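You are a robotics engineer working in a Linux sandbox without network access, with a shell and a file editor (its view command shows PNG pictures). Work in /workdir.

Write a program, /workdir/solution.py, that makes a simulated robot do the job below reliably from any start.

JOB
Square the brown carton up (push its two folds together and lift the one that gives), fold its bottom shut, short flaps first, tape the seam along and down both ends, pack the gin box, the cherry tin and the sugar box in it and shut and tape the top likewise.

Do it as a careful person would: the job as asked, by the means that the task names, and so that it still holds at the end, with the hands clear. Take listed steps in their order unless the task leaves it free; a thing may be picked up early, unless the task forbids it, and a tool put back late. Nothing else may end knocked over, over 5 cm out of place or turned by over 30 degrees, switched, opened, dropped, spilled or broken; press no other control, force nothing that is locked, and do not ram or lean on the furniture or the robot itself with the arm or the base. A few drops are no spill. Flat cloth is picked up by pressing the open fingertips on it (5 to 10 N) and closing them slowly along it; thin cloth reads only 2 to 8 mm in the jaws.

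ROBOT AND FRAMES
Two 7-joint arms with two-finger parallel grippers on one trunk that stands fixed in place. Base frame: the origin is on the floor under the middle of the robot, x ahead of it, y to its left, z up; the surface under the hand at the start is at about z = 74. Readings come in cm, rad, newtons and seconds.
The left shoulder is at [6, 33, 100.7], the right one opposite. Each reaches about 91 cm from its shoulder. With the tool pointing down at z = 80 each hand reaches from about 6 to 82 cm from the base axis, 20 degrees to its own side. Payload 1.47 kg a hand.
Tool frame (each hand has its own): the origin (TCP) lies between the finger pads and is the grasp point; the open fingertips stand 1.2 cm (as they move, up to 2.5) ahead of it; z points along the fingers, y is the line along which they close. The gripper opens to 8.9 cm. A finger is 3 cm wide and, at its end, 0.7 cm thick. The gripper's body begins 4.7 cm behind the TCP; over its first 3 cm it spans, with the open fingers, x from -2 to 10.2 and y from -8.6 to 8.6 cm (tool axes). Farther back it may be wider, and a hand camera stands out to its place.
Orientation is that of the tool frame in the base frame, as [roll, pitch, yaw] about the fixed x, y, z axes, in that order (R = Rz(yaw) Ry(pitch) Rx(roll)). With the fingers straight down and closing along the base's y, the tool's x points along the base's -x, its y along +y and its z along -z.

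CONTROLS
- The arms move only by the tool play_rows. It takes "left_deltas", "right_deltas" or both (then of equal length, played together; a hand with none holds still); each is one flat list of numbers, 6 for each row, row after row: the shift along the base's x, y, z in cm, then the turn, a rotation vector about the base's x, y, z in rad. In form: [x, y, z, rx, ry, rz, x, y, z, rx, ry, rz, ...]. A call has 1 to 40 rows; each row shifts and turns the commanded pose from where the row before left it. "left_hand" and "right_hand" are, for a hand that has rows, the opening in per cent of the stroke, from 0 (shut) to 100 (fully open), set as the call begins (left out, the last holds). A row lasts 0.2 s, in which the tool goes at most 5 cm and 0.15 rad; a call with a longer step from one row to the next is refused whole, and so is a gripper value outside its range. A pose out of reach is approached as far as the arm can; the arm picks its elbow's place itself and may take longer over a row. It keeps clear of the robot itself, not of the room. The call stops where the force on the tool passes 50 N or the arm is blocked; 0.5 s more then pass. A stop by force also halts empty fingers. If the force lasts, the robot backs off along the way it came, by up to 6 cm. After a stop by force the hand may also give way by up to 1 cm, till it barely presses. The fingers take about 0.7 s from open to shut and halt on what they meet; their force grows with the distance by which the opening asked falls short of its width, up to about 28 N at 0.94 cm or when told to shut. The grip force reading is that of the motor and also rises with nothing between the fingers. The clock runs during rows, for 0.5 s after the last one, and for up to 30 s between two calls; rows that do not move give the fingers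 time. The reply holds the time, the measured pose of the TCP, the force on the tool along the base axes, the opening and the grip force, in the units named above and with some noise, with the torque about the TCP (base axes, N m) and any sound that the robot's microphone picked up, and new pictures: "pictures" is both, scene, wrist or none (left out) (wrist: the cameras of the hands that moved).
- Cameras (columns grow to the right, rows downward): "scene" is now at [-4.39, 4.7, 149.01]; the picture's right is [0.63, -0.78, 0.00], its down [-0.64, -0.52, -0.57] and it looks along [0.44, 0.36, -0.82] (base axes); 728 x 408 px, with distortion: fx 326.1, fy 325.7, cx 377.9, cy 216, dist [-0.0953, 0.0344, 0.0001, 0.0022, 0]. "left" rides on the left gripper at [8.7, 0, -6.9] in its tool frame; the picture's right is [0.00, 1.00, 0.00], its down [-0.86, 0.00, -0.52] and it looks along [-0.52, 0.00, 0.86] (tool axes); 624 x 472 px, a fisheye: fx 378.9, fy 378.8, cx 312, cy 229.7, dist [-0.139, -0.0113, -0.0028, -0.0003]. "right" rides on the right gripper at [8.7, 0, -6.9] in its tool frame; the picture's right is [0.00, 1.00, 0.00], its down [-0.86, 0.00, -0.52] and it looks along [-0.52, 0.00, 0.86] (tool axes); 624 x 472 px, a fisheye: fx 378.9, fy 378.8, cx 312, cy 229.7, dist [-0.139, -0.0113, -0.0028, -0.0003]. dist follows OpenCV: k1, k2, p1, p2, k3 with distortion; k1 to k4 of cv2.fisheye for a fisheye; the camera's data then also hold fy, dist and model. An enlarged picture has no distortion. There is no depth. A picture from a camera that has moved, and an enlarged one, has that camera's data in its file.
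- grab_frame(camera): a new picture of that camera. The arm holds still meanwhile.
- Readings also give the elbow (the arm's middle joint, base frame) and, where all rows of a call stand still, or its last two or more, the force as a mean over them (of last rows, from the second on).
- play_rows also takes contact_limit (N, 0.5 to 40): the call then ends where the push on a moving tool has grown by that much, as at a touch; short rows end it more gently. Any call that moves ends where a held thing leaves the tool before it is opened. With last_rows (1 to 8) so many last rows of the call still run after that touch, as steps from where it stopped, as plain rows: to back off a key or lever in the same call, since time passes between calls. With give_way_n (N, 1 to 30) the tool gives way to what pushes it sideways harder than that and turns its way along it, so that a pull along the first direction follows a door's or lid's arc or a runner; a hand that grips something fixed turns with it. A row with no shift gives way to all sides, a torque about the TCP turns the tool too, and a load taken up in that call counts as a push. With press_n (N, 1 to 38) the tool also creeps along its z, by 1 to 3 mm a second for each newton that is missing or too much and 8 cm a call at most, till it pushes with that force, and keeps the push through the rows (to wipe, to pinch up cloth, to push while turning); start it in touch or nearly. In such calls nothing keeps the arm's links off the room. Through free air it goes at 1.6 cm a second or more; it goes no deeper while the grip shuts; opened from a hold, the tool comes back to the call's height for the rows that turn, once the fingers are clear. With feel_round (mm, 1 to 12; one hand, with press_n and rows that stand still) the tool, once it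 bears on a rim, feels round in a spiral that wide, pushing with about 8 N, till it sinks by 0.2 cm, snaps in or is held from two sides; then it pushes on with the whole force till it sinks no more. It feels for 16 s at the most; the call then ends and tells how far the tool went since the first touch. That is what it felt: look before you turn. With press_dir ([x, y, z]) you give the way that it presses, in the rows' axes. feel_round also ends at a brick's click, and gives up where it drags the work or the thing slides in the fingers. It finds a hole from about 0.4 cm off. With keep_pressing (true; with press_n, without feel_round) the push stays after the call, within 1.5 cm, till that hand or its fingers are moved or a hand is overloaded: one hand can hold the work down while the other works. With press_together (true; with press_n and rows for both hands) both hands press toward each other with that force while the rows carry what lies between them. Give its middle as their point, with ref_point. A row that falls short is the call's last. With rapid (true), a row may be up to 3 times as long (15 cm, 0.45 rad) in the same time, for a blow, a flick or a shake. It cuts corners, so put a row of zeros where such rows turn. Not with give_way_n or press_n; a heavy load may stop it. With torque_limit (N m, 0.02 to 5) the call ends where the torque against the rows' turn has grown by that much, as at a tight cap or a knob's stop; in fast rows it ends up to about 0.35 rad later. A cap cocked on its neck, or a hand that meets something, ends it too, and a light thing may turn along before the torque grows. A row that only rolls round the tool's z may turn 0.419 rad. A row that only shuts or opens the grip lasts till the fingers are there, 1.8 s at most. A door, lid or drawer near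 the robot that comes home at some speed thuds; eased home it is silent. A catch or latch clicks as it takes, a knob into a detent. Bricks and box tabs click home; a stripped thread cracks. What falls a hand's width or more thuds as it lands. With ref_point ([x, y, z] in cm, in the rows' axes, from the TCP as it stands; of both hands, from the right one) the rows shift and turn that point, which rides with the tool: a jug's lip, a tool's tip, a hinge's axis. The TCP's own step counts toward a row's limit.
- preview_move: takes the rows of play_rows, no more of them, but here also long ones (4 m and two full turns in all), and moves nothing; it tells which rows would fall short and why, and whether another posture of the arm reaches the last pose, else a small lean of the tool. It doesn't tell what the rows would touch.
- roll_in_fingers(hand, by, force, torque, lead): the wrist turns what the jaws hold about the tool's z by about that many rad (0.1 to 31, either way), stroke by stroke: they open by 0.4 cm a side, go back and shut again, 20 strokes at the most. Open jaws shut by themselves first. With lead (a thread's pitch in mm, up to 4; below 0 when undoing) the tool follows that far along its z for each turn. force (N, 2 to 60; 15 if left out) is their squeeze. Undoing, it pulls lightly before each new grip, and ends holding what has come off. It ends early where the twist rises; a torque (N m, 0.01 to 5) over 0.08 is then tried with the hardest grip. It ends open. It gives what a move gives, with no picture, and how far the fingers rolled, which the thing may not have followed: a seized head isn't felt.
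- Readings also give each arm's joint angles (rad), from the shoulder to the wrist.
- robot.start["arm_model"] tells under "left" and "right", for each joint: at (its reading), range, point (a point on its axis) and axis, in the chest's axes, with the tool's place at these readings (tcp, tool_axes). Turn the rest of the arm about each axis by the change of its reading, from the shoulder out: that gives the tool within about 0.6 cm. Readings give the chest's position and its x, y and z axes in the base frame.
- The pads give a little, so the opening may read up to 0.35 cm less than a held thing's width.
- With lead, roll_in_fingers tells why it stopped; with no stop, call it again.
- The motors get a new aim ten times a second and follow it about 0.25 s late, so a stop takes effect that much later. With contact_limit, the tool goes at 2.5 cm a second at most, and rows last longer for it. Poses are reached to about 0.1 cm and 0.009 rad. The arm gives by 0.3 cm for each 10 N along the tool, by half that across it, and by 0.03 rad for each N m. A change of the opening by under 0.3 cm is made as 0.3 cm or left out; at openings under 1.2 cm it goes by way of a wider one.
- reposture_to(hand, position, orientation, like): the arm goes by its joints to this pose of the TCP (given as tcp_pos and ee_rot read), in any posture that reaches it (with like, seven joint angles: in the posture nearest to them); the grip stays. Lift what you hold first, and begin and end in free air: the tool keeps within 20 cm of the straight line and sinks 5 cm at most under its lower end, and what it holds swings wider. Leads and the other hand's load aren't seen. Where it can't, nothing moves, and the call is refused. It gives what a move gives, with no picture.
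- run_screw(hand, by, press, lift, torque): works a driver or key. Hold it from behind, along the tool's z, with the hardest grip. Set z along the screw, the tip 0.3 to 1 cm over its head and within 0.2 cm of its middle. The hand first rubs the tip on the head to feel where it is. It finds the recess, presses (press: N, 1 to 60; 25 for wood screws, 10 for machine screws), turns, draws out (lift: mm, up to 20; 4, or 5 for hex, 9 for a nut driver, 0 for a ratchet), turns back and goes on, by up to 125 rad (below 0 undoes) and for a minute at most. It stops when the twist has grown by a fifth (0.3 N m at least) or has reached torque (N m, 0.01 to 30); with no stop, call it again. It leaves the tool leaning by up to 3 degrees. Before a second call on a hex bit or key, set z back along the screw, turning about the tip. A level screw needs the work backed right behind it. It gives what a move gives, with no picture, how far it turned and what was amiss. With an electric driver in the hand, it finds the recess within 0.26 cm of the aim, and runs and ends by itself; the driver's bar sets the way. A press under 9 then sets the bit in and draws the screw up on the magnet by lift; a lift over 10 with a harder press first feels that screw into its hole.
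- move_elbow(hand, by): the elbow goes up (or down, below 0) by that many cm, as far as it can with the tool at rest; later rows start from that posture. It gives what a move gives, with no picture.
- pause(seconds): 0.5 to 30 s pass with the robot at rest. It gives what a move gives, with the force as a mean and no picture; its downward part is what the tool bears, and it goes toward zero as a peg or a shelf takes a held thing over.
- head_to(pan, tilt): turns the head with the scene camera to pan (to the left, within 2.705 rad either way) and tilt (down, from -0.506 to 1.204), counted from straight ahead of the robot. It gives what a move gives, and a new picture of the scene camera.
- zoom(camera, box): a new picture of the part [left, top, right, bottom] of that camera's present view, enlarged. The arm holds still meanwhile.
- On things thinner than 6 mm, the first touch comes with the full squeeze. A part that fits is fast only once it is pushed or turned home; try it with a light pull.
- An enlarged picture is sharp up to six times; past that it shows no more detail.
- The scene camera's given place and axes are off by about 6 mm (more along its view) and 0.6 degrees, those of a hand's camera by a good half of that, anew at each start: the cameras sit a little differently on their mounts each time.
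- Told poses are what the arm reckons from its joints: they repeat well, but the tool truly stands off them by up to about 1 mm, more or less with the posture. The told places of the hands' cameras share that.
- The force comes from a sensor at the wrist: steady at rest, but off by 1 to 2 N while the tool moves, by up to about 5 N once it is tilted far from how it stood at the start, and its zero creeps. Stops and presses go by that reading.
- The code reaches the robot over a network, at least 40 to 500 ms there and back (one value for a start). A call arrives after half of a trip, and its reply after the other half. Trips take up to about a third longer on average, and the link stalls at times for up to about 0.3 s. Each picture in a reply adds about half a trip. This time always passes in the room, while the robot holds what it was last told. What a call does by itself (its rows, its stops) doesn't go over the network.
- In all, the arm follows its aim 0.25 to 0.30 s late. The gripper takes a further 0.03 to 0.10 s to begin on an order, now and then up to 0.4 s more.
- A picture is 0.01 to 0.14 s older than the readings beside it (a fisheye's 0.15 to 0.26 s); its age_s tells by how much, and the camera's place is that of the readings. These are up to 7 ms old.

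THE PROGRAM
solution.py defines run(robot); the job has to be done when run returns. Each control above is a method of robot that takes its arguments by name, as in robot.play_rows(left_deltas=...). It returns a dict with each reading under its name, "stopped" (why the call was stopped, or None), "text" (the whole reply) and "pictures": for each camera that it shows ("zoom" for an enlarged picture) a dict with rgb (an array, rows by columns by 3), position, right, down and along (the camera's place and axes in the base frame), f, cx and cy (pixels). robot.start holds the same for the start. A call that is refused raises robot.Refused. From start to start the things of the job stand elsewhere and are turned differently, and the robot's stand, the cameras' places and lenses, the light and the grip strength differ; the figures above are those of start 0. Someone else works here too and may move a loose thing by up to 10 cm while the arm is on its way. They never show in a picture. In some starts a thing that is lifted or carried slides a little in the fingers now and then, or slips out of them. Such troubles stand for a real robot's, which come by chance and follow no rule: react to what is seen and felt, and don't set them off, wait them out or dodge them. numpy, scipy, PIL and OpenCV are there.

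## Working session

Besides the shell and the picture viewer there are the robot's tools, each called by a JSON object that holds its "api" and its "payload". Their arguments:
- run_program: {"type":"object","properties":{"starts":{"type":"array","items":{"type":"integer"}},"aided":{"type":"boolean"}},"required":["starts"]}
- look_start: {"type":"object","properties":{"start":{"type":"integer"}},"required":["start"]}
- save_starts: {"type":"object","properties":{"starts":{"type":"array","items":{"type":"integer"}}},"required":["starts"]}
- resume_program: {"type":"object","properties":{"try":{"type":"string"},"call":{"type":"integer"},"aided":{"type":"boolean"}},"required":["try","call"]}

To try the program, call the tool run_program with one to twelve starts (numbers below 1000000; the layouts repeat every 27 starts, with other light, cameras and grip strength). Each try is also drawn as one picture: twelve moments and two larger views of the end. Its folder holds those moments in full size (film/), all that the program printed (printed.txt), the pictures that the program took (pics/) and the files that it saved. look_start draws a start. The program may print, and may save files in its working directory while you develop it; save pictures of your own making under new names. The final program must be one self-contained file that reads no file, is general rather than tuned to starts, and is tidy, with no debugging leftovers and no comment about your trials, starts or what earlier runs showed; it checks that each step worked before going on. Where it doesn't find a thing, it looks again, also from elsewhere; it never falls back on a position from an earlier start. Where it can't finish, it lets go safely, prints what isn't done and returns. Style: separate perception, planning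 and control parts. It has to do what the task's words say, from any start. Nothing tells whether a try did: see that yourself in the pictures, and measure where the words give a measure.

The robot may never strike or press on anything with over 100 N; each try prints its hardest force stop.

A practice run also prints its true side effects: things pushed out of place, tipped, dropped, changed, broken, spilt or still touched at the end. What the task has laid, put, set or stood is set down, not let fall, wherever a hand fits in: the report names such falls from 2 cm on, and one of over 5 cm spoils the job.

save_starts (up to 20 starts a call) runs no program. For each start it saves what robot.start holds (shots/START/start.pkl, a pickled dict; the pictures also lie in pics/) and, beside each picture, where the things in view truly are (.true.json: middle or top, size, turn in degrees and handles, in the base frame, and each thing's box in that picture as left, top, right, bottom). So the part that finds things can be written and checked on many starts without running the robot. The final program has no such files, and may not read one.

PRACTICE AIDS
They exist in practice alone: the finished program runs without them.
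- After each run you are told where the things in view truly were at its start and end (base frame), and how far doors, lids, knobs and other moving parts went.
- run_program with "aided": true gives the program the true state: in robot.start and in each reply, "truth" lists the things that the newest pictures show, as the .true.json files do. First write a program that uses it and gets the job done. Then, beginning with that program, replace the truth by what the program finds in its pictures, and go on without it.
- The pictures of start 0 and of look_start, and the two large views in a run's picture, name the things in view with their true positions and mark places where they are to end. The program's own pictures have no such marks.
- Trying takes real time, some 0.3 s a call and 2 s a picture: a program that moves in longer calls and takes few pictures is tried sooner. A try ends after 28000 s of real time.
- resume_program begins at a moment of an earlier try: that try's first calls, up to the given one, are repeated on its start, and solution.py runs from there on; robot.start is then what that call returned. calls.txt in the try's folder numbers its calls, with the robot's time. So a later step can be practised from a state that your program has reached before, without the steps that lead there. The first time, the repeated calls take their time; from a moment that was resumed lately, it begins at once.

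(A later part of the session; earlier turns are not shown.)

```bash
cd /workdir; cat src/p0_base.py src/p4_control.py src/p6_run.py src/final.py
```

```text
"""Make up a flat carton, tape its bottom, pack three goods in it, and tape its top.

Parts: geometry, perception (pictures to poses), planning (poses and arm postures),
control (moves and touches) and the job's steps. Lengths in cm, forces in N, base frame.
"""
import re
from contextlib import suppress
from dataclasses import dataclass
from functools import partial
from itertools import cycle

import cv2
import numpy as np
from scipy import ndimage, optimize
from scipy.spatial.transform import Rotation

# ================================================================ geometry

X, Y, Z = np.eye(3)
HANDS = ('left', 'right')
TABLE = 74.0


class Trouble(Exception):
    """A step cannot be carried out, or did not work."""


def unit(v):
    v = np.asarray(v, float)
    return v / np.linalg.norm(v)


def cos(degrees):
    return np.cos(np.radians(degrees))


def sin(degrees):
    return np.sin(np.radians(degrees))


def turn(axis, degrees):
    return Rotation.from_rotvec(unit(axis) * np.radians(degrees)).as_matrix()


def rotvec(matrix):
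    return Rotation.from_matrix(matrix).as_rotvec()


def heading(degrees):
    return np.array([cos(degrees), sin(degrees), 0.0])


def bearing(v):
    return float(np.degrees(np.arctan2(v[1], v[0])))


def wrap(degrees, period=360.0):
    return (degrees + period / 2) % period - period / 2


def at_height(p, z):
    return np.array([p[0], p[1], z])


def frame(z, x):
    """Tool axes with the fingers along z and the camera's side toward x."""
    z = unit(z)
    x = unit(np.asarray(x, float) - z * np.dot(x, z))
    return np.column_stack([x, np.cross(z, x), z])


def shifted(pose, by):
    return pose[0] + by, pose[1]


def backed(pose, by):
    """The pose drawn back along its fingers."""
    return shifted(pose, -pose[1][:, 2] * by)


def between(a, b, share):
    spin = Rotation.from_rotvec(rotvec(b[1] @ a[1].T) * share).as_matrix()
    return a[0] + (b[0] - a[0]) * share, spin @ a[1]


def gap(a, b):
    """Distance (cm) and angle (rad) between two poses."""
    return np.linalg.norm(b[0] - a[0]), np.linalg.norm(rotvec(b[1] @ a[1].T))


# ================================================================ control

class Hands:
    """Moves the two hands and keeps track of the poses that they are told to hold."""

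    def __init__(self, robot):
        self.robot, self.reply = robot, robot.start
        self.arms = {hand: Arm(robot.start, hand) for hand in HANDS}
        self.aim = {hand: self.pose(hand) for hand in HANDS}
        self.room = Room(front=20.0, left=max(45.0, self.pose('left')[0][1] + 10.5), leaflet=Spot(62, 15, 0))
        self.held, self.shut, self.sounds = dict.fromkeys(HANDS), dict.fromkeys(HANDS, False), ''

    def pose(self, hand):
        return (np.array(self.reply[hand + '_tcp_pos'], float),
                Rotation.from_euler('xyz', self.reply[hand + '_ee_rot']).as_matrix())

    def force(self, hand):
        return np.array(self.reply[hand + '_wrist_force'], float)

    def forces(self):
        return {hand: self.force(hand) for hand in HANDS}

    def squeeze(self, across, zero):
        """The lesser of the forces with which the two hands push toward each other."""
        return min((self.force(hand) - zero[hand]) @ across * SIDES[hand] for hand in HANDS)

    def width(self, hand):
        return self.reply[hand + '_gripper_width']

    def joints(self, hand):
        return np.array(self.reply[hand + '_joint angles'], float)

    def balls(self, hands=HANDS, wider=1.0):
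        """Balls that hold the arms as they stand."""
        groups = [group for hand in hands for group in self.arms[hand].balls(self.joints(hand)[None])]
        centres, radii = zip(*groups)
        return Balls(np.concatenate(centres, 1)[0], np.hstack(radii) + wider)

    def note(self, hand, name, load=LIGHT_LOAD):
        """Notes what the hand holds from now on."""
        self.held[hand], self.arms[hand].load = name, load

    def fits(self, hand, name, slack=0.0):
        least, most = GRIPS[name]
        return least - slack < self.width(hand) < most + slack

    def holds(self, hand):
        """The name of what the hand holds, unless that has slipped out."""
        if self.held[hand] and not self.fits(hand, self.held[hand], 0.4):
            self.note(hand, None)
        return self.held[hand]

    def heard(self, sound):
        """Whether the sound came since this was last asked."""
        sounds, self.sounds = self.sounds, ''
        return sound in sounds

    def call(self, control, **arguments):
        try:
            self.reply = getattr(self.robot, control)(**arguments)
        except self.robot.Refused as refusal:
            raise Trouble(f'a move was refused: {refusal}')
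        self.sounds += ' '.join(line for line in self.reply['text'].split('\n') if 'heard' in line)

    def wait(self, seconds):
        self.call('pause', seconds=seconds)

    def rows(self, ways, step, turn_step):
        """Cuts the ways into rows, as many for one hand as for the other; and gives the leg that each row is in."""
        now, rows, legs = dict(self.aim), {hand: [] for hand in ways}, []
        for leg, poses in enumerate(zip(*ways.values())):
            deltas = {hand: np.r_[pose[0] - now[hand][0], rotvec(pose[1] @ now[hand][1].T)]
                      for hand, pose in zip(ways, poses)}
            count = max(max(np.linalg.norm(d[:3]) / step, np.linalg.norm(d[3:]) / turn_step) for d in deltas.values())
            count = max(1, int(np.ceil(count - 1e-6)))
            legs += [leg] * count
            for hand, pose in zip(ways, poses):
                rows[hand] += [deltas[hand] / count] * count
                now[hand] = pose
        return rows, legs

    def move(self, ways, step=3.0, turn_step=0.14, rest=0, grip=None, carrying=False, **options):
        """The hands go through their lists of poses in step. False if a touch ended the move."""
        for hand, way in ways.items():
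            if self.arms[hand].would_touch(self.joints(hand), [self.aim[hand]] + way, self.room):
                raise Trouble(f'the {hand} arm has no room for its next move')
        rows, legs = self.rows(ways, step, turn_step)
        rows = {hand: np.array(r + [np.zeros(6)] * rest) for hand, r in rows.items()}
        for hand, width in (grip or {}).items():
            options[hand + '_hand'], self.shut[hand] = float(np.clip(width / STROKE * 100, 0, 100)), width == 0
        for first in range(0, len(legs) + rest, 40):
            part = {hand + '_deltas': r[first:first + 40].ravel().round(5).tolist() for hand, r in rows.items()}
            self.call('play_rows', **part, **options)
            stopped = self.reply['stopped'] or ('out of reach' if 'commanded pose' in self.reply['text'] else None)
            if not stopped:
                continue
            self.aim = {hand: self.pose(hand) for hand in HANDS}
            log('STOP', self.reply['stopped'] or self.reply['text'][-400:]); show(self, 'at')
            if 'as much as was asked' in stopped:
                return False
            parted = re.search(r'row (\d+) \((\w+) hand\): the held thing left', stopped)
            if not parted or carrying or self.held[parted[2]]:
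                raise Trouble(f'a move did not get to its end: {stopped}')
            # The fingers have only parted from card that they were pressing on.
            leg = legs[min(first + int(parted[1]), len(legs)) - 1]
            return self.move({hand: way[leg:] for hand, way in ways.items()}, step, turn_step, rest, **options)
        if any(gap(self.pose(hand), way[-1])[0] > 3.5 for hand, way in ways.items()):
            self.aim = {hand: self.pose(hand) for hand in HANDS}
            log('SOUND short', self.reply['text'], options); show(self, 'at')
            raise Trouble('a move has ended short')
        self.aim.update({hand: way[-1] for hand, way in ways.items()})
        return True

    def ease(self, ways, limit=8, slack=0.5, **options):
        """Goes slowly, and no further than to something that is in the way; that may lie slack from the end."""
        if not self.move(ways, contact_limit=limit, **options):
            if max(gap(self.aim[hand], way[-1])[0] for hand, way in ways.items()) > slack:
                raise Trouble('something is in the way of a hand')

    def grip(self, hand, width):
        """Opens or shuts the fingers where they are; gives the opening that they reach."""
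        self.move({hand: [self.aim[hand]]}, grip={hand: width}, rest=4)
        return self.width(hand)

    def take(self, hand, name, load=LIGHT_LOAD):
        """Shuts the fingers on the named thing; opens them again if it is not between them."""
        opening = self.width(hand)
        self.note(hand, name, load)
        self.grip(hand, 0)
        if not self.fits(hand, name):
            log('missed with', self.width(hand))
            self.release(hand, opening)
            raise Trouble(f'the {name} is not between the fingers')

    def release(self, hand, width):
        self.grip(hand, width)
        self.note(hand, None)

    def press(self, hands, way, force, reach, zero=None):
        """Steps along the way till each hand pushes with the force; gives how far each went."""
        zero, gone = zero or self.forces(), dict.fromkeys(hands, 0.0)
        while True:
            missing = {hand: force + (self.force(hand) - zero[hand]) @ way for hand in hands}
            steps = {hand: min(lack / 28, 0.3) if lack > 1.5 else 0.0 for hand, lack in missing.items()}
            if not any(steps.values()):
                return gone
            gone = {hand: gone[hand] + steps[hand] for hand in hands}
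            if max(gone.values()) > reach:
                raise Trouble('there was nothing to press on')
            self.move({hand: [shifted(self.aim[hand], way * steps[hand])] for hand in hands})

    def drag(self, ways, force):
        """Presses down with the force and goes along the level ways."""
        zero = self.forces()
        for poses in zip(*ways.values()):
            self.press(ways, -Z, force, 2.0, zero)
            self.move({hand: [(at_height(place, self.aim[hand][0][2]), tool)]
                       for hand, (place, tool) in zip(ways, poses)}, step=1.2)
            show(self, 'drag')

    def margin(self, ways):
        """The least free room (cm) that the arms have on the ways, each in its best posture."""
        return min(self.arms[hand].best_posture(way, self.room)[0] for hand, way in ways.items())

    def can_follow(self, hand, way):
        """Whether the arm, as it stands, can follow the way in straight lines."""
        rows = self.rows({hand: way}, np.inf, np.inf)[0][hand]
        return 'every row is in reach' in self.robot.preview_move(**{hand + '_deltas': np.ravel(rows).tolist()})['text']

    def reposture(self, hand, pose, posture):
        """Goes by the joints to the pose, in the posture; if the robot finds no way to that, in one of its choice."""
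        goal = dict(hand=hand, position=pose[0].tolist(),
                    orientation=Rotation.from_matrix(pose[1]).as_euler('xyz').tolist())
        try:
            self.call('reposture_to', like=posture.tolist(), **goal)
        except Trouble:
            log('The posture was refused', hand, self.joints(hand), posture)
            self.call('reposture_to', **goal)
        self.aim[hand] = self.pose(hand)
        if self.reply['stopped']:
            raise Trouble(f'a move did not get to its end: {self.reply["stopped"]}')

    def swing(self, hand, way, obstacles):
        """Goes by the joints to the way's first pose, in a posture from which the whole way can be followed."""
        obstacles = obstacles + [self.balls([other for other in HANDS if other != hand], -2)]
        route = plan_route(self.arms[hand], self.aim[hand], self.joints(hand), way, self.room, obstacles, STOPS[hand])
        for swing in route:
            swung(hand, swing.margin, swing.posture, len(route))
            if swing.margin < -3:
                raise Trouble(f'the {hand} arm has no posture for its next move')
            if gap(swing.start, self.aim[hand])[0] > 0.3:
                self.move({hand: [swing.start]}, step=4)
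            self.reposture(hand, swing.end, swing.posture)
        if gap(self.aim[hand], way[0])[0] > 0.3:
            self.move({hand: way[:1]}, step=4)


class Roller:
    """Rolls the tape gun along marks with their forces, and learns from these how far off the roller is."""

    def __init__(self, hands, weights):
        self.hands, self.error = hands, np.zeros(3)
        self.weights = weights    # (the gun's axes, the force read in free air) for two leans

    def force(self, axes):
        (first, first_force), (last, last_force) = self.weights
        share = (axes[2, 1] - first[2, 1]) / (last[2, 1] - first[2, 1])
        return self.hands.force('right') - first_force - (last_force - first_force) * share

    def run(self, marks, rest=0):
        self.hands.move(dict(right=[mark.pressing(self.error) for mark in marks]), step=0.8, turn_step=0.06, rest=rest)
        rolled(self, marks[-1])

    def feel(self, marks):
        """Stops at each mark till the roller presses as it should. False if it never did at one of them."""
        return all([any(self.adjust(mark) for _ in range(8)) for mark in marks])

    def adjust(self, mark):
        self.run([mark], rest=3)
        force = self.force(mark.axes)
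        lack = mark.force - force @ mark.normal
        on_edge = abs(force @ np.cross(mark.normal, mark.axes[:, 2])) > 3
        off = 0.4 if on_edge else -0.7 * lack * (mark.normal @ gun_give(mark.axes) @ mark.normal)
        self.error = np.clip(self.error + mark.normal * off, -1.8, 1.8)
        return not on_edge and -0.4 * mark.force < lack < 0.15 * mark.force

    def climb(self, marks):
        """Goes up round an edge; there the direction of the force tells how high the roller is."""
        for mark in marks:
            for _ in range(4):
                self.run([mark], rest=3)
                force = self.force(mark.axes)
                too_high = ROLLER_RADIUS * (unit(force) - mark.normal)[2] if np.linalg.norm(force) > 2.5 else 0.4
                self.error[2] -= 0.7 * too_high
                if abs(too_high) < 0.25:
                    break


def run(robot):
    job = Job(robot)
    parts = job.parts()
    undone = [name for name, _ in parts]
    for name, steps in parts:
        try:
            for step in steps:
                job.achieve(step)
            undone.remove(name)
        except Exception as trouble:
            print(f'Giving up {name}: {trouble}.')
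            job.let_go()
            if steps != [job.return_gun]:
                break
    print(f'Not done: {"; ".join(undone)}.' if undone else 'The carton is packed, and taped at its bottom and its top.')
"""Builds the final solution.py: the parts without the debug statements."""
import ast, sys
DEBUG={'log','show','truth','slip','goods','check','check_all','swung','rolled','in_hand','troubled','snap'}
src=''.join(open('/workdir/src/'+n).read() for n in ('p0_base.py','p1_see.py','p2_arm.py','p3_plan.py','p4_control.py','p5_job.py','p6_run.py'))
tree=ast.parse(src); drop=set(); keep=set()
for node in ast.walk(tree):
    if isinstance(node,ast.Expr) and isinstance(node.value,ast.Call) and isinstance(node.value.func,ast.Name) and node.value.func.id in DEBUG:
        drop|=set(range(node.lineno,node.end_lineno+1))
    elif isinstance(node,ast.stmt): keep.add(node.lineno)
assert not drop&keep, sorted(drop&keep)
out=''.join(l for i,l in enumerate(src.splitlines(True),1) if i not in drop)
tree=ast.parse(out)
assert not [n.id for n in ast.walk(tree) if isinstance(n,ast.Name) and n.id in DEBUG]
open(sys.argv[1] if len(sys.argv)>1 else '/workdir/solution.py','w').write(out)
# unused names and long lines
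import collections,re
words=collections.Counter(re.findall(r'\w+',out))
for n in ast.walk(tree):
    if isinstance(n,(ast.FunctionDef,ast.ClassDef)) and words[n.name]<2 and n.name!='run': print('unused',n.name)
    if isinstance(n,ast.FunctionDef):
        st={m.id for m in ast.walk(n) if isinstance(m,ast.Name) and isinstance(m.ctx,ast.Store)}|{a.arg for a in n.args.args}
        ld={m.id for m in ast.walk(n) if isinstance(m,ast.Name) and isinstance(m.ctx,ast.Load)}
        if st-ld-{'_','self'}: print('unused in',n.name,st-ld-{'_','self'})
for n in tree.body:
    if isinstance(n,ast.Assign):
        for m in ast.walk(n):
            if isinstance(m,ast.Name) and isinstance(m.ctx,ast.Store) and words[m.id]<2: print('unused',m.id)
L=out.split('\n'); print(len(L),'lines; long:',[i+1 for i,l in enumerate(L) if len(l)>120])
```

```bash
cd /workdir; cat src/p1_see.py
```

```text
# ================================================================ perception

class View:
    """A picture with its camera. fix (shift, turn; in the mount's axes) corrects the camera's told place;
    edges are the x of the table's front edge and the y of its left one."""

    def __init__(self, picture, fix, edges, mount=None):
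        self.rgb = cv2.GaussianBlur(picture['rgb'].astype(np.float32), (0, 0), 0.7)
        axes = np.array([picture[k] for k in ('right', 'down', 'along')], float).T
        self.mount = axes if mount is None else mount
        self.place = np.array(picture['position'], float) + self.mount @ fix[:3]
        self.axes = Rotation.from_rotvec(self.mount @ fix[3:]).as_matrix() @ axes
        self.focal = np.array([picture['f'], picture.get('fy', picture['f'])])
        self.middle = np.array([picture['cx'], picture['cy']]) - 0.5
        self.dist, self.fisheye = picture.get('dist'), picture.get('model') == 'fisheye'
        self.front, left = edges
        table = plane(self.front + np.arange(2, 47, 0.5), left - np.arange(2, 81, 0.5), TABLE)
        self.grey = table_grey(self.colours(table))

    def project(self, points):
        x, y, z = np.moveaxis((np.asarray(points, float) - self.place) @ self.axes, -1, 0)
        k = self.dist
        if self.fisheye:
            r = np.hypot(x, y) + 1e-9
            t = np.arctan2(r, z)
            scale = np.where(t < 1.0, t * np.polyval([k[3], k[2], k[1], k[0], 1], t * t), 9) / r
            u, v = x * scale, y * scale
        else:
            u, v = x / np.maximum(z, 1e-3), y / np.maximum(z, 1e-3)
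            if k is not None:
                r2 = u * u + v * v
                g = np.polyval([k[4], k[1], k[0], 1], r2)
                u, v = (u * g + 2 * k[2] * u * v + k[3] * (r2 + 2 * u * u),
                        v * g + k[2] * (r2 + 2 * v * v) + 2 * k[3] * u * v)
        return np.stack([u, v], -1) * self.focal + self.middle

    def at_level(self, points, z):
        """Where the lines of sight through the points reach the height z."""
        sight = points - self.place
        return self.place + sight * ((z - self.place[2]) / sight[..., 2:])

    def colours(self, points):
        """The colours at a grid of points; NaN outside the picture."""
        pixels = np.clip(self.project(points), -9, 9999).astype(np.float32)
        return cv2.remap(self.rgb, pixels[..., 0], pixels[..., 1], cv2.INTER_LINEAR, borderValue=(np.nan,) * 3)


def plane(xs, ys, z):
    return np.stack([*np.meshgrid(xs, ys, indexing='ij'), np.full((len(xs), len(ys)), z)], -1)


def table_grey(colours):
    """The table's colour: the commonest of the nearly colourless ones."""
    c = colours.reshape(-1, 3)
    c = c[np.isfinite(c[:, 0])]
    c = c[(c.min(1) > 0.72 * c.max(1)) & (c.max(1) > 40) & (c.max(1) < 215)]
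    if len(c) < 50:
        return np.full(3, 110.0)
    return np.median(c, 0)


def shades(colours, grey):
    """Hue (degrees), saturation and brightness, all against the table's grey."""
    return np.moveaxis(cv2.cvtColor(np.nan_to_num(colours / grey).astype(np.float32), cv2.COLOR_RGB2HSV), -1, 0)


def block(size, centre):
    signs = np.array([[i, j, k] for i in (-1, 1) for j in (-1, 1) for k in (-1, 1)])
    return np.asarray(centre, float) + signs * np.asarray(size) / 2


def drum(radius, height, centre):
    return np.array([centre + heading(a) * radius + Z * s * height / 2 for a in range(0, 360, 18) for s in (-1, 1)])


@dataclass
class Spot:
    """Where a thing stands on the table; its own x axis points along yaw (degrees)."""
    x: float
    y: float
    yaw: float

    @property
    def foot(self):
        return np.array([self.x, self.y, TABLE])

    @property
    def along(self):
        return heading(self.yaw)

    @property
    def across(self):
        return heading(self.yaw + 90)

    def world(self, points):
        return self.foot + np.asarray(points, float) @ np.array([self.along, self.across, Z])

    def local(self, points):
        return (points - self.foot) @ np.array([self.along, self.across, Z]).T

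    def toward(self, other, share):
        return Spot(self.x + (other.x - self.x) * share, self.y + (other.y - self.y) * share,
                    self.yaw + (other.yaw - self.yaw) * share)

    def distance(self, other):
        return float(np.hypot(self.x - other.x, self.y - other.y))


@dataclass
class Shape:
    """A thing's convex parts in its own frame, and its colours: (hue from, hue to, saturation from, to)."""
    parts: list
    colours: list
    period: float = 180.0

    @property
    def points(self):
        return np.vstack(self.parts)

    def likeness(self, colours, grey):
        """From 1 where a pixel has the thing's colour to -1 where it has not; 0 where it is too dark to tell."""
        hue, saturation, value = shades(colours, grey)
        like = np.full(hue.shape, -1.0, np.float32)
        for low, high, pale, deep in self.colours:
            inside = ((high - low) / 2 - np.abs(wrap(hue - (low + high) / 2))) / 4
            like = np.maximum(like, np.minimum.reduce([inside, (saturation / pale - 1) * 2, (deep - saturation) * 20]))
        return np.minimum(like, 1) * np.clip((value - 0.22) / 0.15, 0, 1)


class Gun(Shape):
    """The tape gun in one of its stances: with its axes, and its handle's middle that high over the table."""

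    def __init__(self, axes, height, parts):
        super().__init__([part @ axes.T + Z * height for part in parts], [TAPE, RED], 360)
        self.axes, self.height = axes, height


CARD, TAPE, RED = (18, 48, 0.24, 0.85), (20, 45, 0.56, 2), (-20, 14, 0.4, 2)
GOODS = {'gin box': (12.5, 5.5, 3.4), 'sugar box': (8.5, 5.0, 3.5), 'cherry tin': (5.6, 5.6, 4.0)}
GUN, ROLL = 'tape gun', np.array([12.95, 2.57, 0.35])    # places on the gun count from its handle's middle
HUB, HUB_RADIUS = np.array([12.7, 2.57, 2.75]), 3.63     # the top of the roll's hub
GUN_PARTS = [drum(5.3, 4.8, ROLL), block((13, 2.0, 3.0), (0.3, 0, 0))]
RIGHT_SIDE_UP = Gun(np.eye(3), 2.9, GUN_PARTS)
ON_EDGE = Gun(turn(Y, 48) @ turn(X, -90), 16.7, GUN_PARTS)    # standing on its roll and its roller
ON_SIDE = Gun(turn(Y, -7) @ turn(X, 90), 1.8, GUN_PARTS)      # standing on its handle and its roller
# On the gun's wrong side, a steel plate hides all but the handle and a segment of the roll.
UPTURNED = Gun(turn(X, 180), 2.8, [GUN_PARTS[0][GUN_PARTS[0][:, 1] > 3.3], block((11.6, 2.0, 3.0), (-0.4, 0, 0))])
SHAPES = {
    'gin box': Shape([block(GOODS['gin box'], Z * 1.7)], [(80, 190, 0.09, 2), (42, 84, 0.2, 2)]),
    'sugar box': Shape([block(GOODS['sugar box'], Z * 1.75)], [(205, 250, 0.2, 2)]),
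    'cherry tin': Shape([drum(2.8, 4.0, Z * 2)], [(-35, 20, 0.18, 2), (14, 45, 0.3, 2)], 1),
    GUN: RIGHT_SIDE_UP,
}

FOLD, WALL = 20.0, 16.0                           # from the flat carton's middle to each fold; a short wall's length
LONG, SHORT, FLAP, SKIN = 12.2, 8.2, 8.0, 0.18    # middle to the end and side walls, a flap, half the card
SHORT_HINGE, LONG_HINGE = 4.7, 5.1                # from the carton's middle toward an open end
# Where the carton's long axis, short axis and the end being worked on point, as seen from its spot.
LYING, CROSSWISE = np.array([Y, -Z, -X]).T, np.array([Y, -X, Z]).T
LENGTHWISE, ON_END = np.eye(3), np.array([Z, Y, -X]).T
# How far an end's flaps are bent inward: the left and the right short one, the left and the right long one.
OPEN, SHORTS_FOLDED, ONE_LONG_FOLDED = (0, 0, 0, 0), (90, 90, 0, 0), (90, 90, 0, 49)
FOLDED, SHUT = (90, 90, 49, 49), (90, 90, 90, 90)


class Sleeve(Shape):
    """The carton before it is square, with its short walls raised by the angle. Its spot is where it would lie flat."""

    def __init__(self, angle):
        rise = WALL * np.array([0, -cos(angle), sin(angle)])
        wall = block((26.1, 2 * FOLD - WALL, 0.35), (0, WALL / 2, 0.28))
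        super().__init__([np.vstack([wall, wall + rise])], [CARD])
        self.angle = angle


FLAT = Sleeve(2)


class Carton(Shape):
    """The squared carton in a stance, with the flaps of the end being worked on and those of its other end."""

    def __init__(self, stance, flaps, other_flaps):
        parts = [block((2 * (LONG + SKIN), 2 * (SHORT + SKIN), 2 * LONG_HINGE), np.zeros(3))]
        walls = [(X * side * LONG, Y * SHORT, SHORT_HINGE) for side in (1, -1)]
        walls += [(Y * side * SHORT, X * LONG, LONG_HINGE) for side in (1, -1)]
        for end, angles in ((Z, flaps), (-Z, other_flaps)):
            for (wall, edge, hinge), angle in zip(walls, angles):
                out = unit(wall)
                reach, face = end * cos(angle) - out * sin(angle), end * sin(angle) + out * cos(angle)
                parts.append(wall + end * hinge + reach * FLAP / 2
                             + block((2, FLAP, 2 * SKIN), np.zeros(3)) @ np.array([edge, reach, face]))
        parts = [part @ stance.T for part in parts]
        self.height = -min(part[:, 2].min() for part in parts)
        super().__init__([part + Z * self.height for part in parts], [CARD])
        self.stance, self.flaps, self.other_flaps = stance, flaps, other_flaps
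        self.half = np.abs(stance) @ (LONG, SHORT, LONG_HINGE)
        self.top = self.height + LONG_HINGE + SKIN    # of the shut flaps

    def middle(self, spot):
        return spot.foot + Z * self.height

    def with_flaps(self, flaps):
        return Carton(self.stance, flaps, self.other_flaps)


class Outline:
    """Compares a shape's outline with what one picture shows round a spot."""

    def __init__(self, view, shape, near, reach, hidden):
        points = shape.points
        self.shape, self.view, self.eye = shape, view, view.place
        self.middle = near.world((points.min(0) + points.max(0)) / 2)
        self.axes = frame(self.middle - self.eye, Y if abs(unit(self.middle - self.eye)[1]) < 0.8 else X)
        self.depth = np.linalg.norm(self.middle - self.eye)
        half = 0.62 * np.linalg.norm(np.ptp(points, axis=0)) + reach
        self.size = 280
        self.scale = self.size / 2 / half
        steps = (np.arange(self.size) - self.size / 2) / self.scale
        self.grid = self.middle + steps[None, :, None] * self.axes[:, 0] + steps[:, None, None] * self.axes[:, 1]
        colours = view.colours(self.grid)
        self.like = shape.likeness(colours, view.grey)
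        discs = np.zeros(self.like.shape, np.uint8)
        for centre, radius in zip(hidden.centres, hidden.radii) if hidden else ():
            depth = (centre - self.eye) @ self.axes[:, 2]
            if radius < depth < self.depth:
                cv2.circle(discs, tuple(self.pixels(centre).astype(int).tolist()),
                           int(radius * self.scale * self.depth / depth), 1, -1)
        self.hidden = ((discs > 0) & (self.like < 0)) | np.isnan(colours[..., 0])
        floor = view.at_level(self.grid, TABLE)[..., 0] < view.front - 1
        self.like[self.hidden | (floor & (self.like > 0))] = 0

    def pixels(self, points):
        p = (points - self.eye) @ self.axes
        return p[..., :2] / np.maximum(p[..., 2:], 1.0) * self.depth * self.scale + self.size / 2

    def mask(self, spot):
        mask = np.zeros(self.like.shape, np.uint8)
        for part in self.shape.parts:
            hull = cv2.convexHull((self.pixels(spot.world(part)) * 16).round().astype(np.int32))
            cv2.fillConvexPoly(mask, hull, 255, cv2.LINE_AA, 4)
        return mask

    def score(self, spot):
        return float(self.mask(spot).ravel() @ self.like.ravel()) / 255 / self.scale ** 2

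    def quality(self, spot):
        """The share of the outline's inside that has the thing's colour, less that of a rim round it."""
        mask = self.mask(spot) > 127
        rim = ndimage.binary_dilation(mask, iterations=max(2, int(self.scale))) & ~ndimage.binary_dilation(mask)
        seen = np.abs(self.like) > 0.3
        if (mask & seen).sum() < 0.3 * mask.sum() or not (rim & seen).any():
            return 0.0
        return float((self.like[mask & seen] > 0).mean() - 0.5 * (self.like[rim & seen] > 0).mean())

    def best_shift(self, spot, reach):
        """The spot moved, by up to reach, to where its outline holds most of the thing's colour."""
        mask = (self.mask(spot) / 255).astype(np.float32)
        sums = cv2.filter2D(self.like, -1, mask, anchor=(self.size // 2,) * 2, borderType=cv2.BORDER_CONSTANT)
        moves = (self.view.at_level(self.grid, self.middle[2]) - self.middle)[..., :2]
        sums[np.linalg.norm(moves, axis=-1) > reach] = -np.inf
        dx, dy = moves[np.unravel_index(np.argmax(sums), sums.shape)]
        return Spot(spot.x + dx, spot.y + dy, spot.yaw)


@dataclass
class Match:
    shape: Shape
    spot: Spot
    quality: float    # 1 where the outline fits perfectly
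    cover: float      # how much of the picture it explains
    hidden: float     # the share of the outline that is behind the arms or outside the picture
    kept: float       # the cover at the spot where the search began, as a share of that at this one

    def weight(self):
        return self.cover * (1 + self.quality)


def fit(view, shape, near, reach, swing, hidden=None):
    """The spot within reach (cm) and swing (degrees) of near at which the shape explains the view best."""
    wide, swing = Outline(view, shape, near, reach, hidden), min(swing, shape.period / 2)
    spot = max((wide.best_shift(Spot(near.x, near.y, near.yaw + a), reach)
                for a in np.linspace(-swing, swing, 2 * int(swing / 9) + 1)), key=wide.score)
    for scale in (1.0, 0.3):
        outline, start = Outline(view, shape, spot, 2.0, hidden), np.array([spot.x, spot.y, spot.yaw])
        simplex = start + np.vstack([np.zeros(3), np.diag([1, 1, 5])]) * scale
        spot = Spot(*optimize.minimize(lambda v: -outline.score(Spot(*v)), start, method='Nelder-Mead',
                                       options=dict(initial_simplex=simplex, xatol=0.02, fatol=0.01)).x)
    return Match(shape, spot, outline.quality(spot), cover=outline.score(spot) / outline.depth ** 2,
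                 hidden=np.average(outline.hidden, weights=outline.mask(spot) + 1e-6),
                 kept=wide.score(near) / max(wide.score(spot), 1))


def share_seen(view, name, spot, height):
    """The share of a good's top that shows its colours, if it stands at the spot, that high over the table."""
    length, width, tall = GOODS[name]
    top = plane(np.linspace(-0.35, 0.35, 12) * length, np.linspace(-0.35, 0.35, 12) * width, height + tall)
    colours = Shape([], SHAPES[name].colours[:1])
    return float((colours.likeness(view.colours(spot.world(top)), view.grey) > 0).mean())


def taped_share(view, shape, spot):
    """The shares of the seam, and of the near wall just under it, that are deeper in colour than the card beside."""
    def share(track):
        points = spot.world([[(along, across, z) for across in (-6, -5, 5, 6, -1, 0, 1)] for along, z in track])
        saturation = shades(view.colours(points), view.grey)[1]
        log('tape contrast', np.median(saturation[:, 4:], 1) - np.median(saturation[:, :4], 1))
        return float((np.median(saturation[:, 4:], 1) - np.median(saturation[:, :4], 1) > 0.08).mean())
    return (share([(along, shape.top) for along in range(-11, 12, 2)]),
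            share([(-LONG - SKIN, shape.top - depth) for depth in (1.5, 2.2, 2.9, 3.6)]))


def hub_offset(view, handle, axes):
    """How far off (cm) the red hub in the tape roll is seen, if the gun has this handle place and these axes."""
    rims = np.array([[HUB + heading(angle) * (HUB_RADIUS + off) for angle in range(0, 360, 10)]
                     for off in (-0.7, -0.3, -0.1, 0.1, 0.3, 0.7)])

    def contrast(offset):
        red, green, blue = np.moveaxis(view.colours(handle + (rims + offset) @ axes.T), -1, 0)
        yellow = (green - blue) / (red + 5)
        return np.nansum(yellow[3:] - yellow[:3])
    rough = max((np.array([x, 0, z]) for x in np.arange(-3, 3.1, 0.5) for z in np.arange(-5, 2.1, 0.5)), key=contrast)
    return optimize.minimize(lambda offset: -contrast(offset), rough, method='Nelder-Mead',
                             options=dict(initial_simplex=rough + 0.4 * np.eye(4, 3), xatol=0.02)).x


def depth_error(view, gun):
    """How much nearer to the lying tape gun the camera is than it is told to be, by the size of the hub."""
    axes = turn(Z, gun.yaw)
    return -(axes @ hub_offset(view, gun.world(Z * RIGHT_SIDE_UP.height), axes)) @ view.axes[:, 2]


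@dataclass
class Room:
    front: float     # x of the table's front edge
    left: float      # y of the table's left edge; the window stands just beyond it
    leaflet: Spot    # the middle of the foot of the leaflet, which stands at the back

    @property
    def back(self):
        return self.leaflet.x - LEAFLET * abs(sin(self.leaflet.yaw))


LEAFLET = 22.0    # half its width


def largest(mask):
    labels = ndimage.label(mask)[0]
    return labels == 1 + np.argmax(np.bincount(labels.ravel(), minlength=2)[1:])


def find_room(view):
    """The table's front and left edges and the foot of the leaflet, from the head camera."""
    xs, ys = np.arange(12, 112, 0.25), np.arange(-40, 75, 0.25)
    _, saturation, value = shades(view.colours(plane(xs, ys, TABLE)), view.grey)
    table = largest(ndimage.binary_opening((saturation < 0.14) & (value > 0.72) & (value < 1.45), iterations=2))
    if table.sum() < 15000:
        raise Trouble('the table is not to be seen')
    front = float(np.percentile(xs[table.argmax(0)][table.any(0)], 25))
    rows = table[(xs > front + 2) & (xs < front + 45)]
    left = float(np.percentile(ys[::-1][rows[:, ::-1].argmax(1)][rows.any(1)], 75))
    paper = (saturation < 0.25) & (value > 1.4) & (xs[:, None] > front + 25) & (ys < left - 6) & (ys > left - 80)
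    paper = largest(ndimage.binary_opening(paper))
    if paper.sum() < 600:
        raise Trouble('the back of the table is not to be seen')
    edge = np.column_stack([xs[paper.argmax(0)], ys])[paper.any(0)]

    def foot(yaw):
        depth = edge @ heading(yaw)[:2]
        return edge[depth < np.percentile(depth, 5) + 0.6]
    yaw = max(range(-30, 31), key=lambda yaw: len(foot(yaw)))
    return Room(front, left, Spot(*(foot(yaw).min(0) + foot(yaw).max(0)) / 2, yaw))


def search(view, shape, xs, ys):
    """Where, within the given stretch of the table, the shape's main part shows best by its main colour."""
    part = shape.parts[0]
    size, middle = np.ptp(part, axis=0), part.mean(0)
    xs, ys = np.arange(*xs, 0.4), np.arange(*ys, 0.4)
    like = Shape([part], shape.colours[:1]).likeness(view.colours(plane(xs, ys, TABLE + middle[2])), view.grey)
    like = ndimage.gaussian_filter(like, size[:2].min() / 0.4 / 3, mode='constant', cval=-1)
    i, j = np.unravel_index(np.argmax(like), like.shape)
    return Spot(xs[i] - middle[0], ys[j] - middle[1], 0.0)


def middle_of(name, spot):
    return spot.world(SHAPES[name].points.mean(0))


def search_handle(view, room):
    """The middle and the line of the reddest bar on the table."""
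    xs, ys = np.arange(room.front - 12, room.front + 55, 0.5), np.arange(room.left - 100, room.left - 20, 0.5)
    red = np.nan_to_num(view.colours(plane(xs, ys, TABLE + 3)) / view.grey) @ (1, -2, 1)
    offsets, yaws, sums = plane(*[np.arange(-7, 7.1, 0.5)] * 2, 0), range(0, 180, 10), []
    for yaw in yaws:
        along, across = np.abs(offsets @ heading(yaw)), np.abs(offsets @ heading(yaw + 90))
        bar, sides = (along < 5.5) & (across < 1), (along < 5.5) & (across > 2.3) & (across < 3.5)
        sums.append(cv2.filter2D(red, -1, bar / bar.sum() - sides / sides.sum()))
    k, i, j = np.unravel_index(np.argmax(sums), np.shape(sums))
    return Spot(xs[i], ys[j], yaws[k])


def find_thing(view, name, room, further=0):
    """Searches for the tape gun, which may lie any way round; or for a good, on the left or so much further in."""
    if name == GUN:
        bar = search_handle(view, room)
        ways_round = [Spot(bar.x, bar.y, wrap(bar.yaw + half_turn)) for half_turn in (0, 180)]
        on_table = [spot for spot in ways_round if spot.world(X * 10)[0] > room.front] or ways_round
        return max((fit(view, shape, spot, 3, 10) for shape in (SHAPES[GUN], UPTURNED) for spot in on_table),
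                   key=lambda match: match.cover)
    near = search(view, SHAPES[name], (room.front, room.front + 50), (room.left - 42 - further, room.left))
    return fit(view, SHAPES[name], near, 6, 90)


def calibrate(sightings, depth_errors):
    """The cameras' mount errors, from (camera, view, thing, point) sightings of the same things,
    and from measures of the right camera's error along its view."""
    cameras, things = ('scene',) + HANDS, sorted({s[2] for s in sightings})
    spread = np.array([[0.6] * 3 + [0.011] * 3] + [[0.3, 0.3, 0.45] + [0.006] * 3] * 2)

    def misses(v):
        fixes, places = v[:18].reshape(3, 6) * spread, v[18:].reshape(-1, 2)
        out = []
        for camera, view, thing, point in sightings:
            fix = fixes[cameras.index(camera)]
            eye = view.place + view.mount @ fix[:3]
            ray = Rotation.from_rotvec(view.mount @ fix[3:]).apply(point - view.place)
            miss = ((eye + ray * (point[2] - eye[2]) / ray[2])[:2] - places[things.index(thing)]) / 0.15
            out.append(miss / (1 + miss @ miss / 4) ** 0.25)
        return np.concatenate(out + [(fixes[2, 2] - np.array(depth_errors)) / 0.08, v[:18]])

    first = {thing: point[:2] for _, _, thing, point in sightings}
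    found = optimize.least_squares(misses, np.concatenate([np.zeros(18)] + [first[thing] for thing in things]))
    return dict(zip(cameras, found.x[:18].reshape(3, 6) * spread))


class Eyes:
    """Takes pictures, with the cameras' mount errors taken out."""

    def __init__(self, robot):
        self.robot = robot
        self.fix = {camera: np.zeros(6) for camera in ('scene',) + HANDS}
        self.wide, self.edges = None, (38.0, 46.0)    # till the table has been found
        self.head_poses = cycle([(0.2, 0.9), (0.4, 0.8), (0.0, 1.0)])

    def turn_head(self):
        """Points the head at the table, each time a little differently."""
        pan, tilt = next(self.head_poses)
        self.wide = self.robot.head_to(pan=pan, tilt=tilt)['pictures']['scene']

    def head(self, points=None):
        """What the head camera sees now; enlarged round the points, if any are given."""
        if points is None:
            self.wide = self.robot.grab_frame(camera='scene')['pictures']['scene']
        wide = View(self.wide, self.fix['scene'], self.edges)
        if points is None:
            return wide
        pixels = np.clip(wide.project(points), 0, wide.rgb.shape[1::-1])
        box = [int(v) for v in (*pixels.min(0), *pixels.max(0))]
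        zoom = self.robot.zoom(camera='scene', box=box)['pictures']['zoom']
        return View(zoom, self.fix['scene'], self.edges, wide.mount)

    def wrist(self, hand):
        return View(self.robot.grab_frame(camera=hand)['pictures'][hand], self.fix[hand], self.edges)
```

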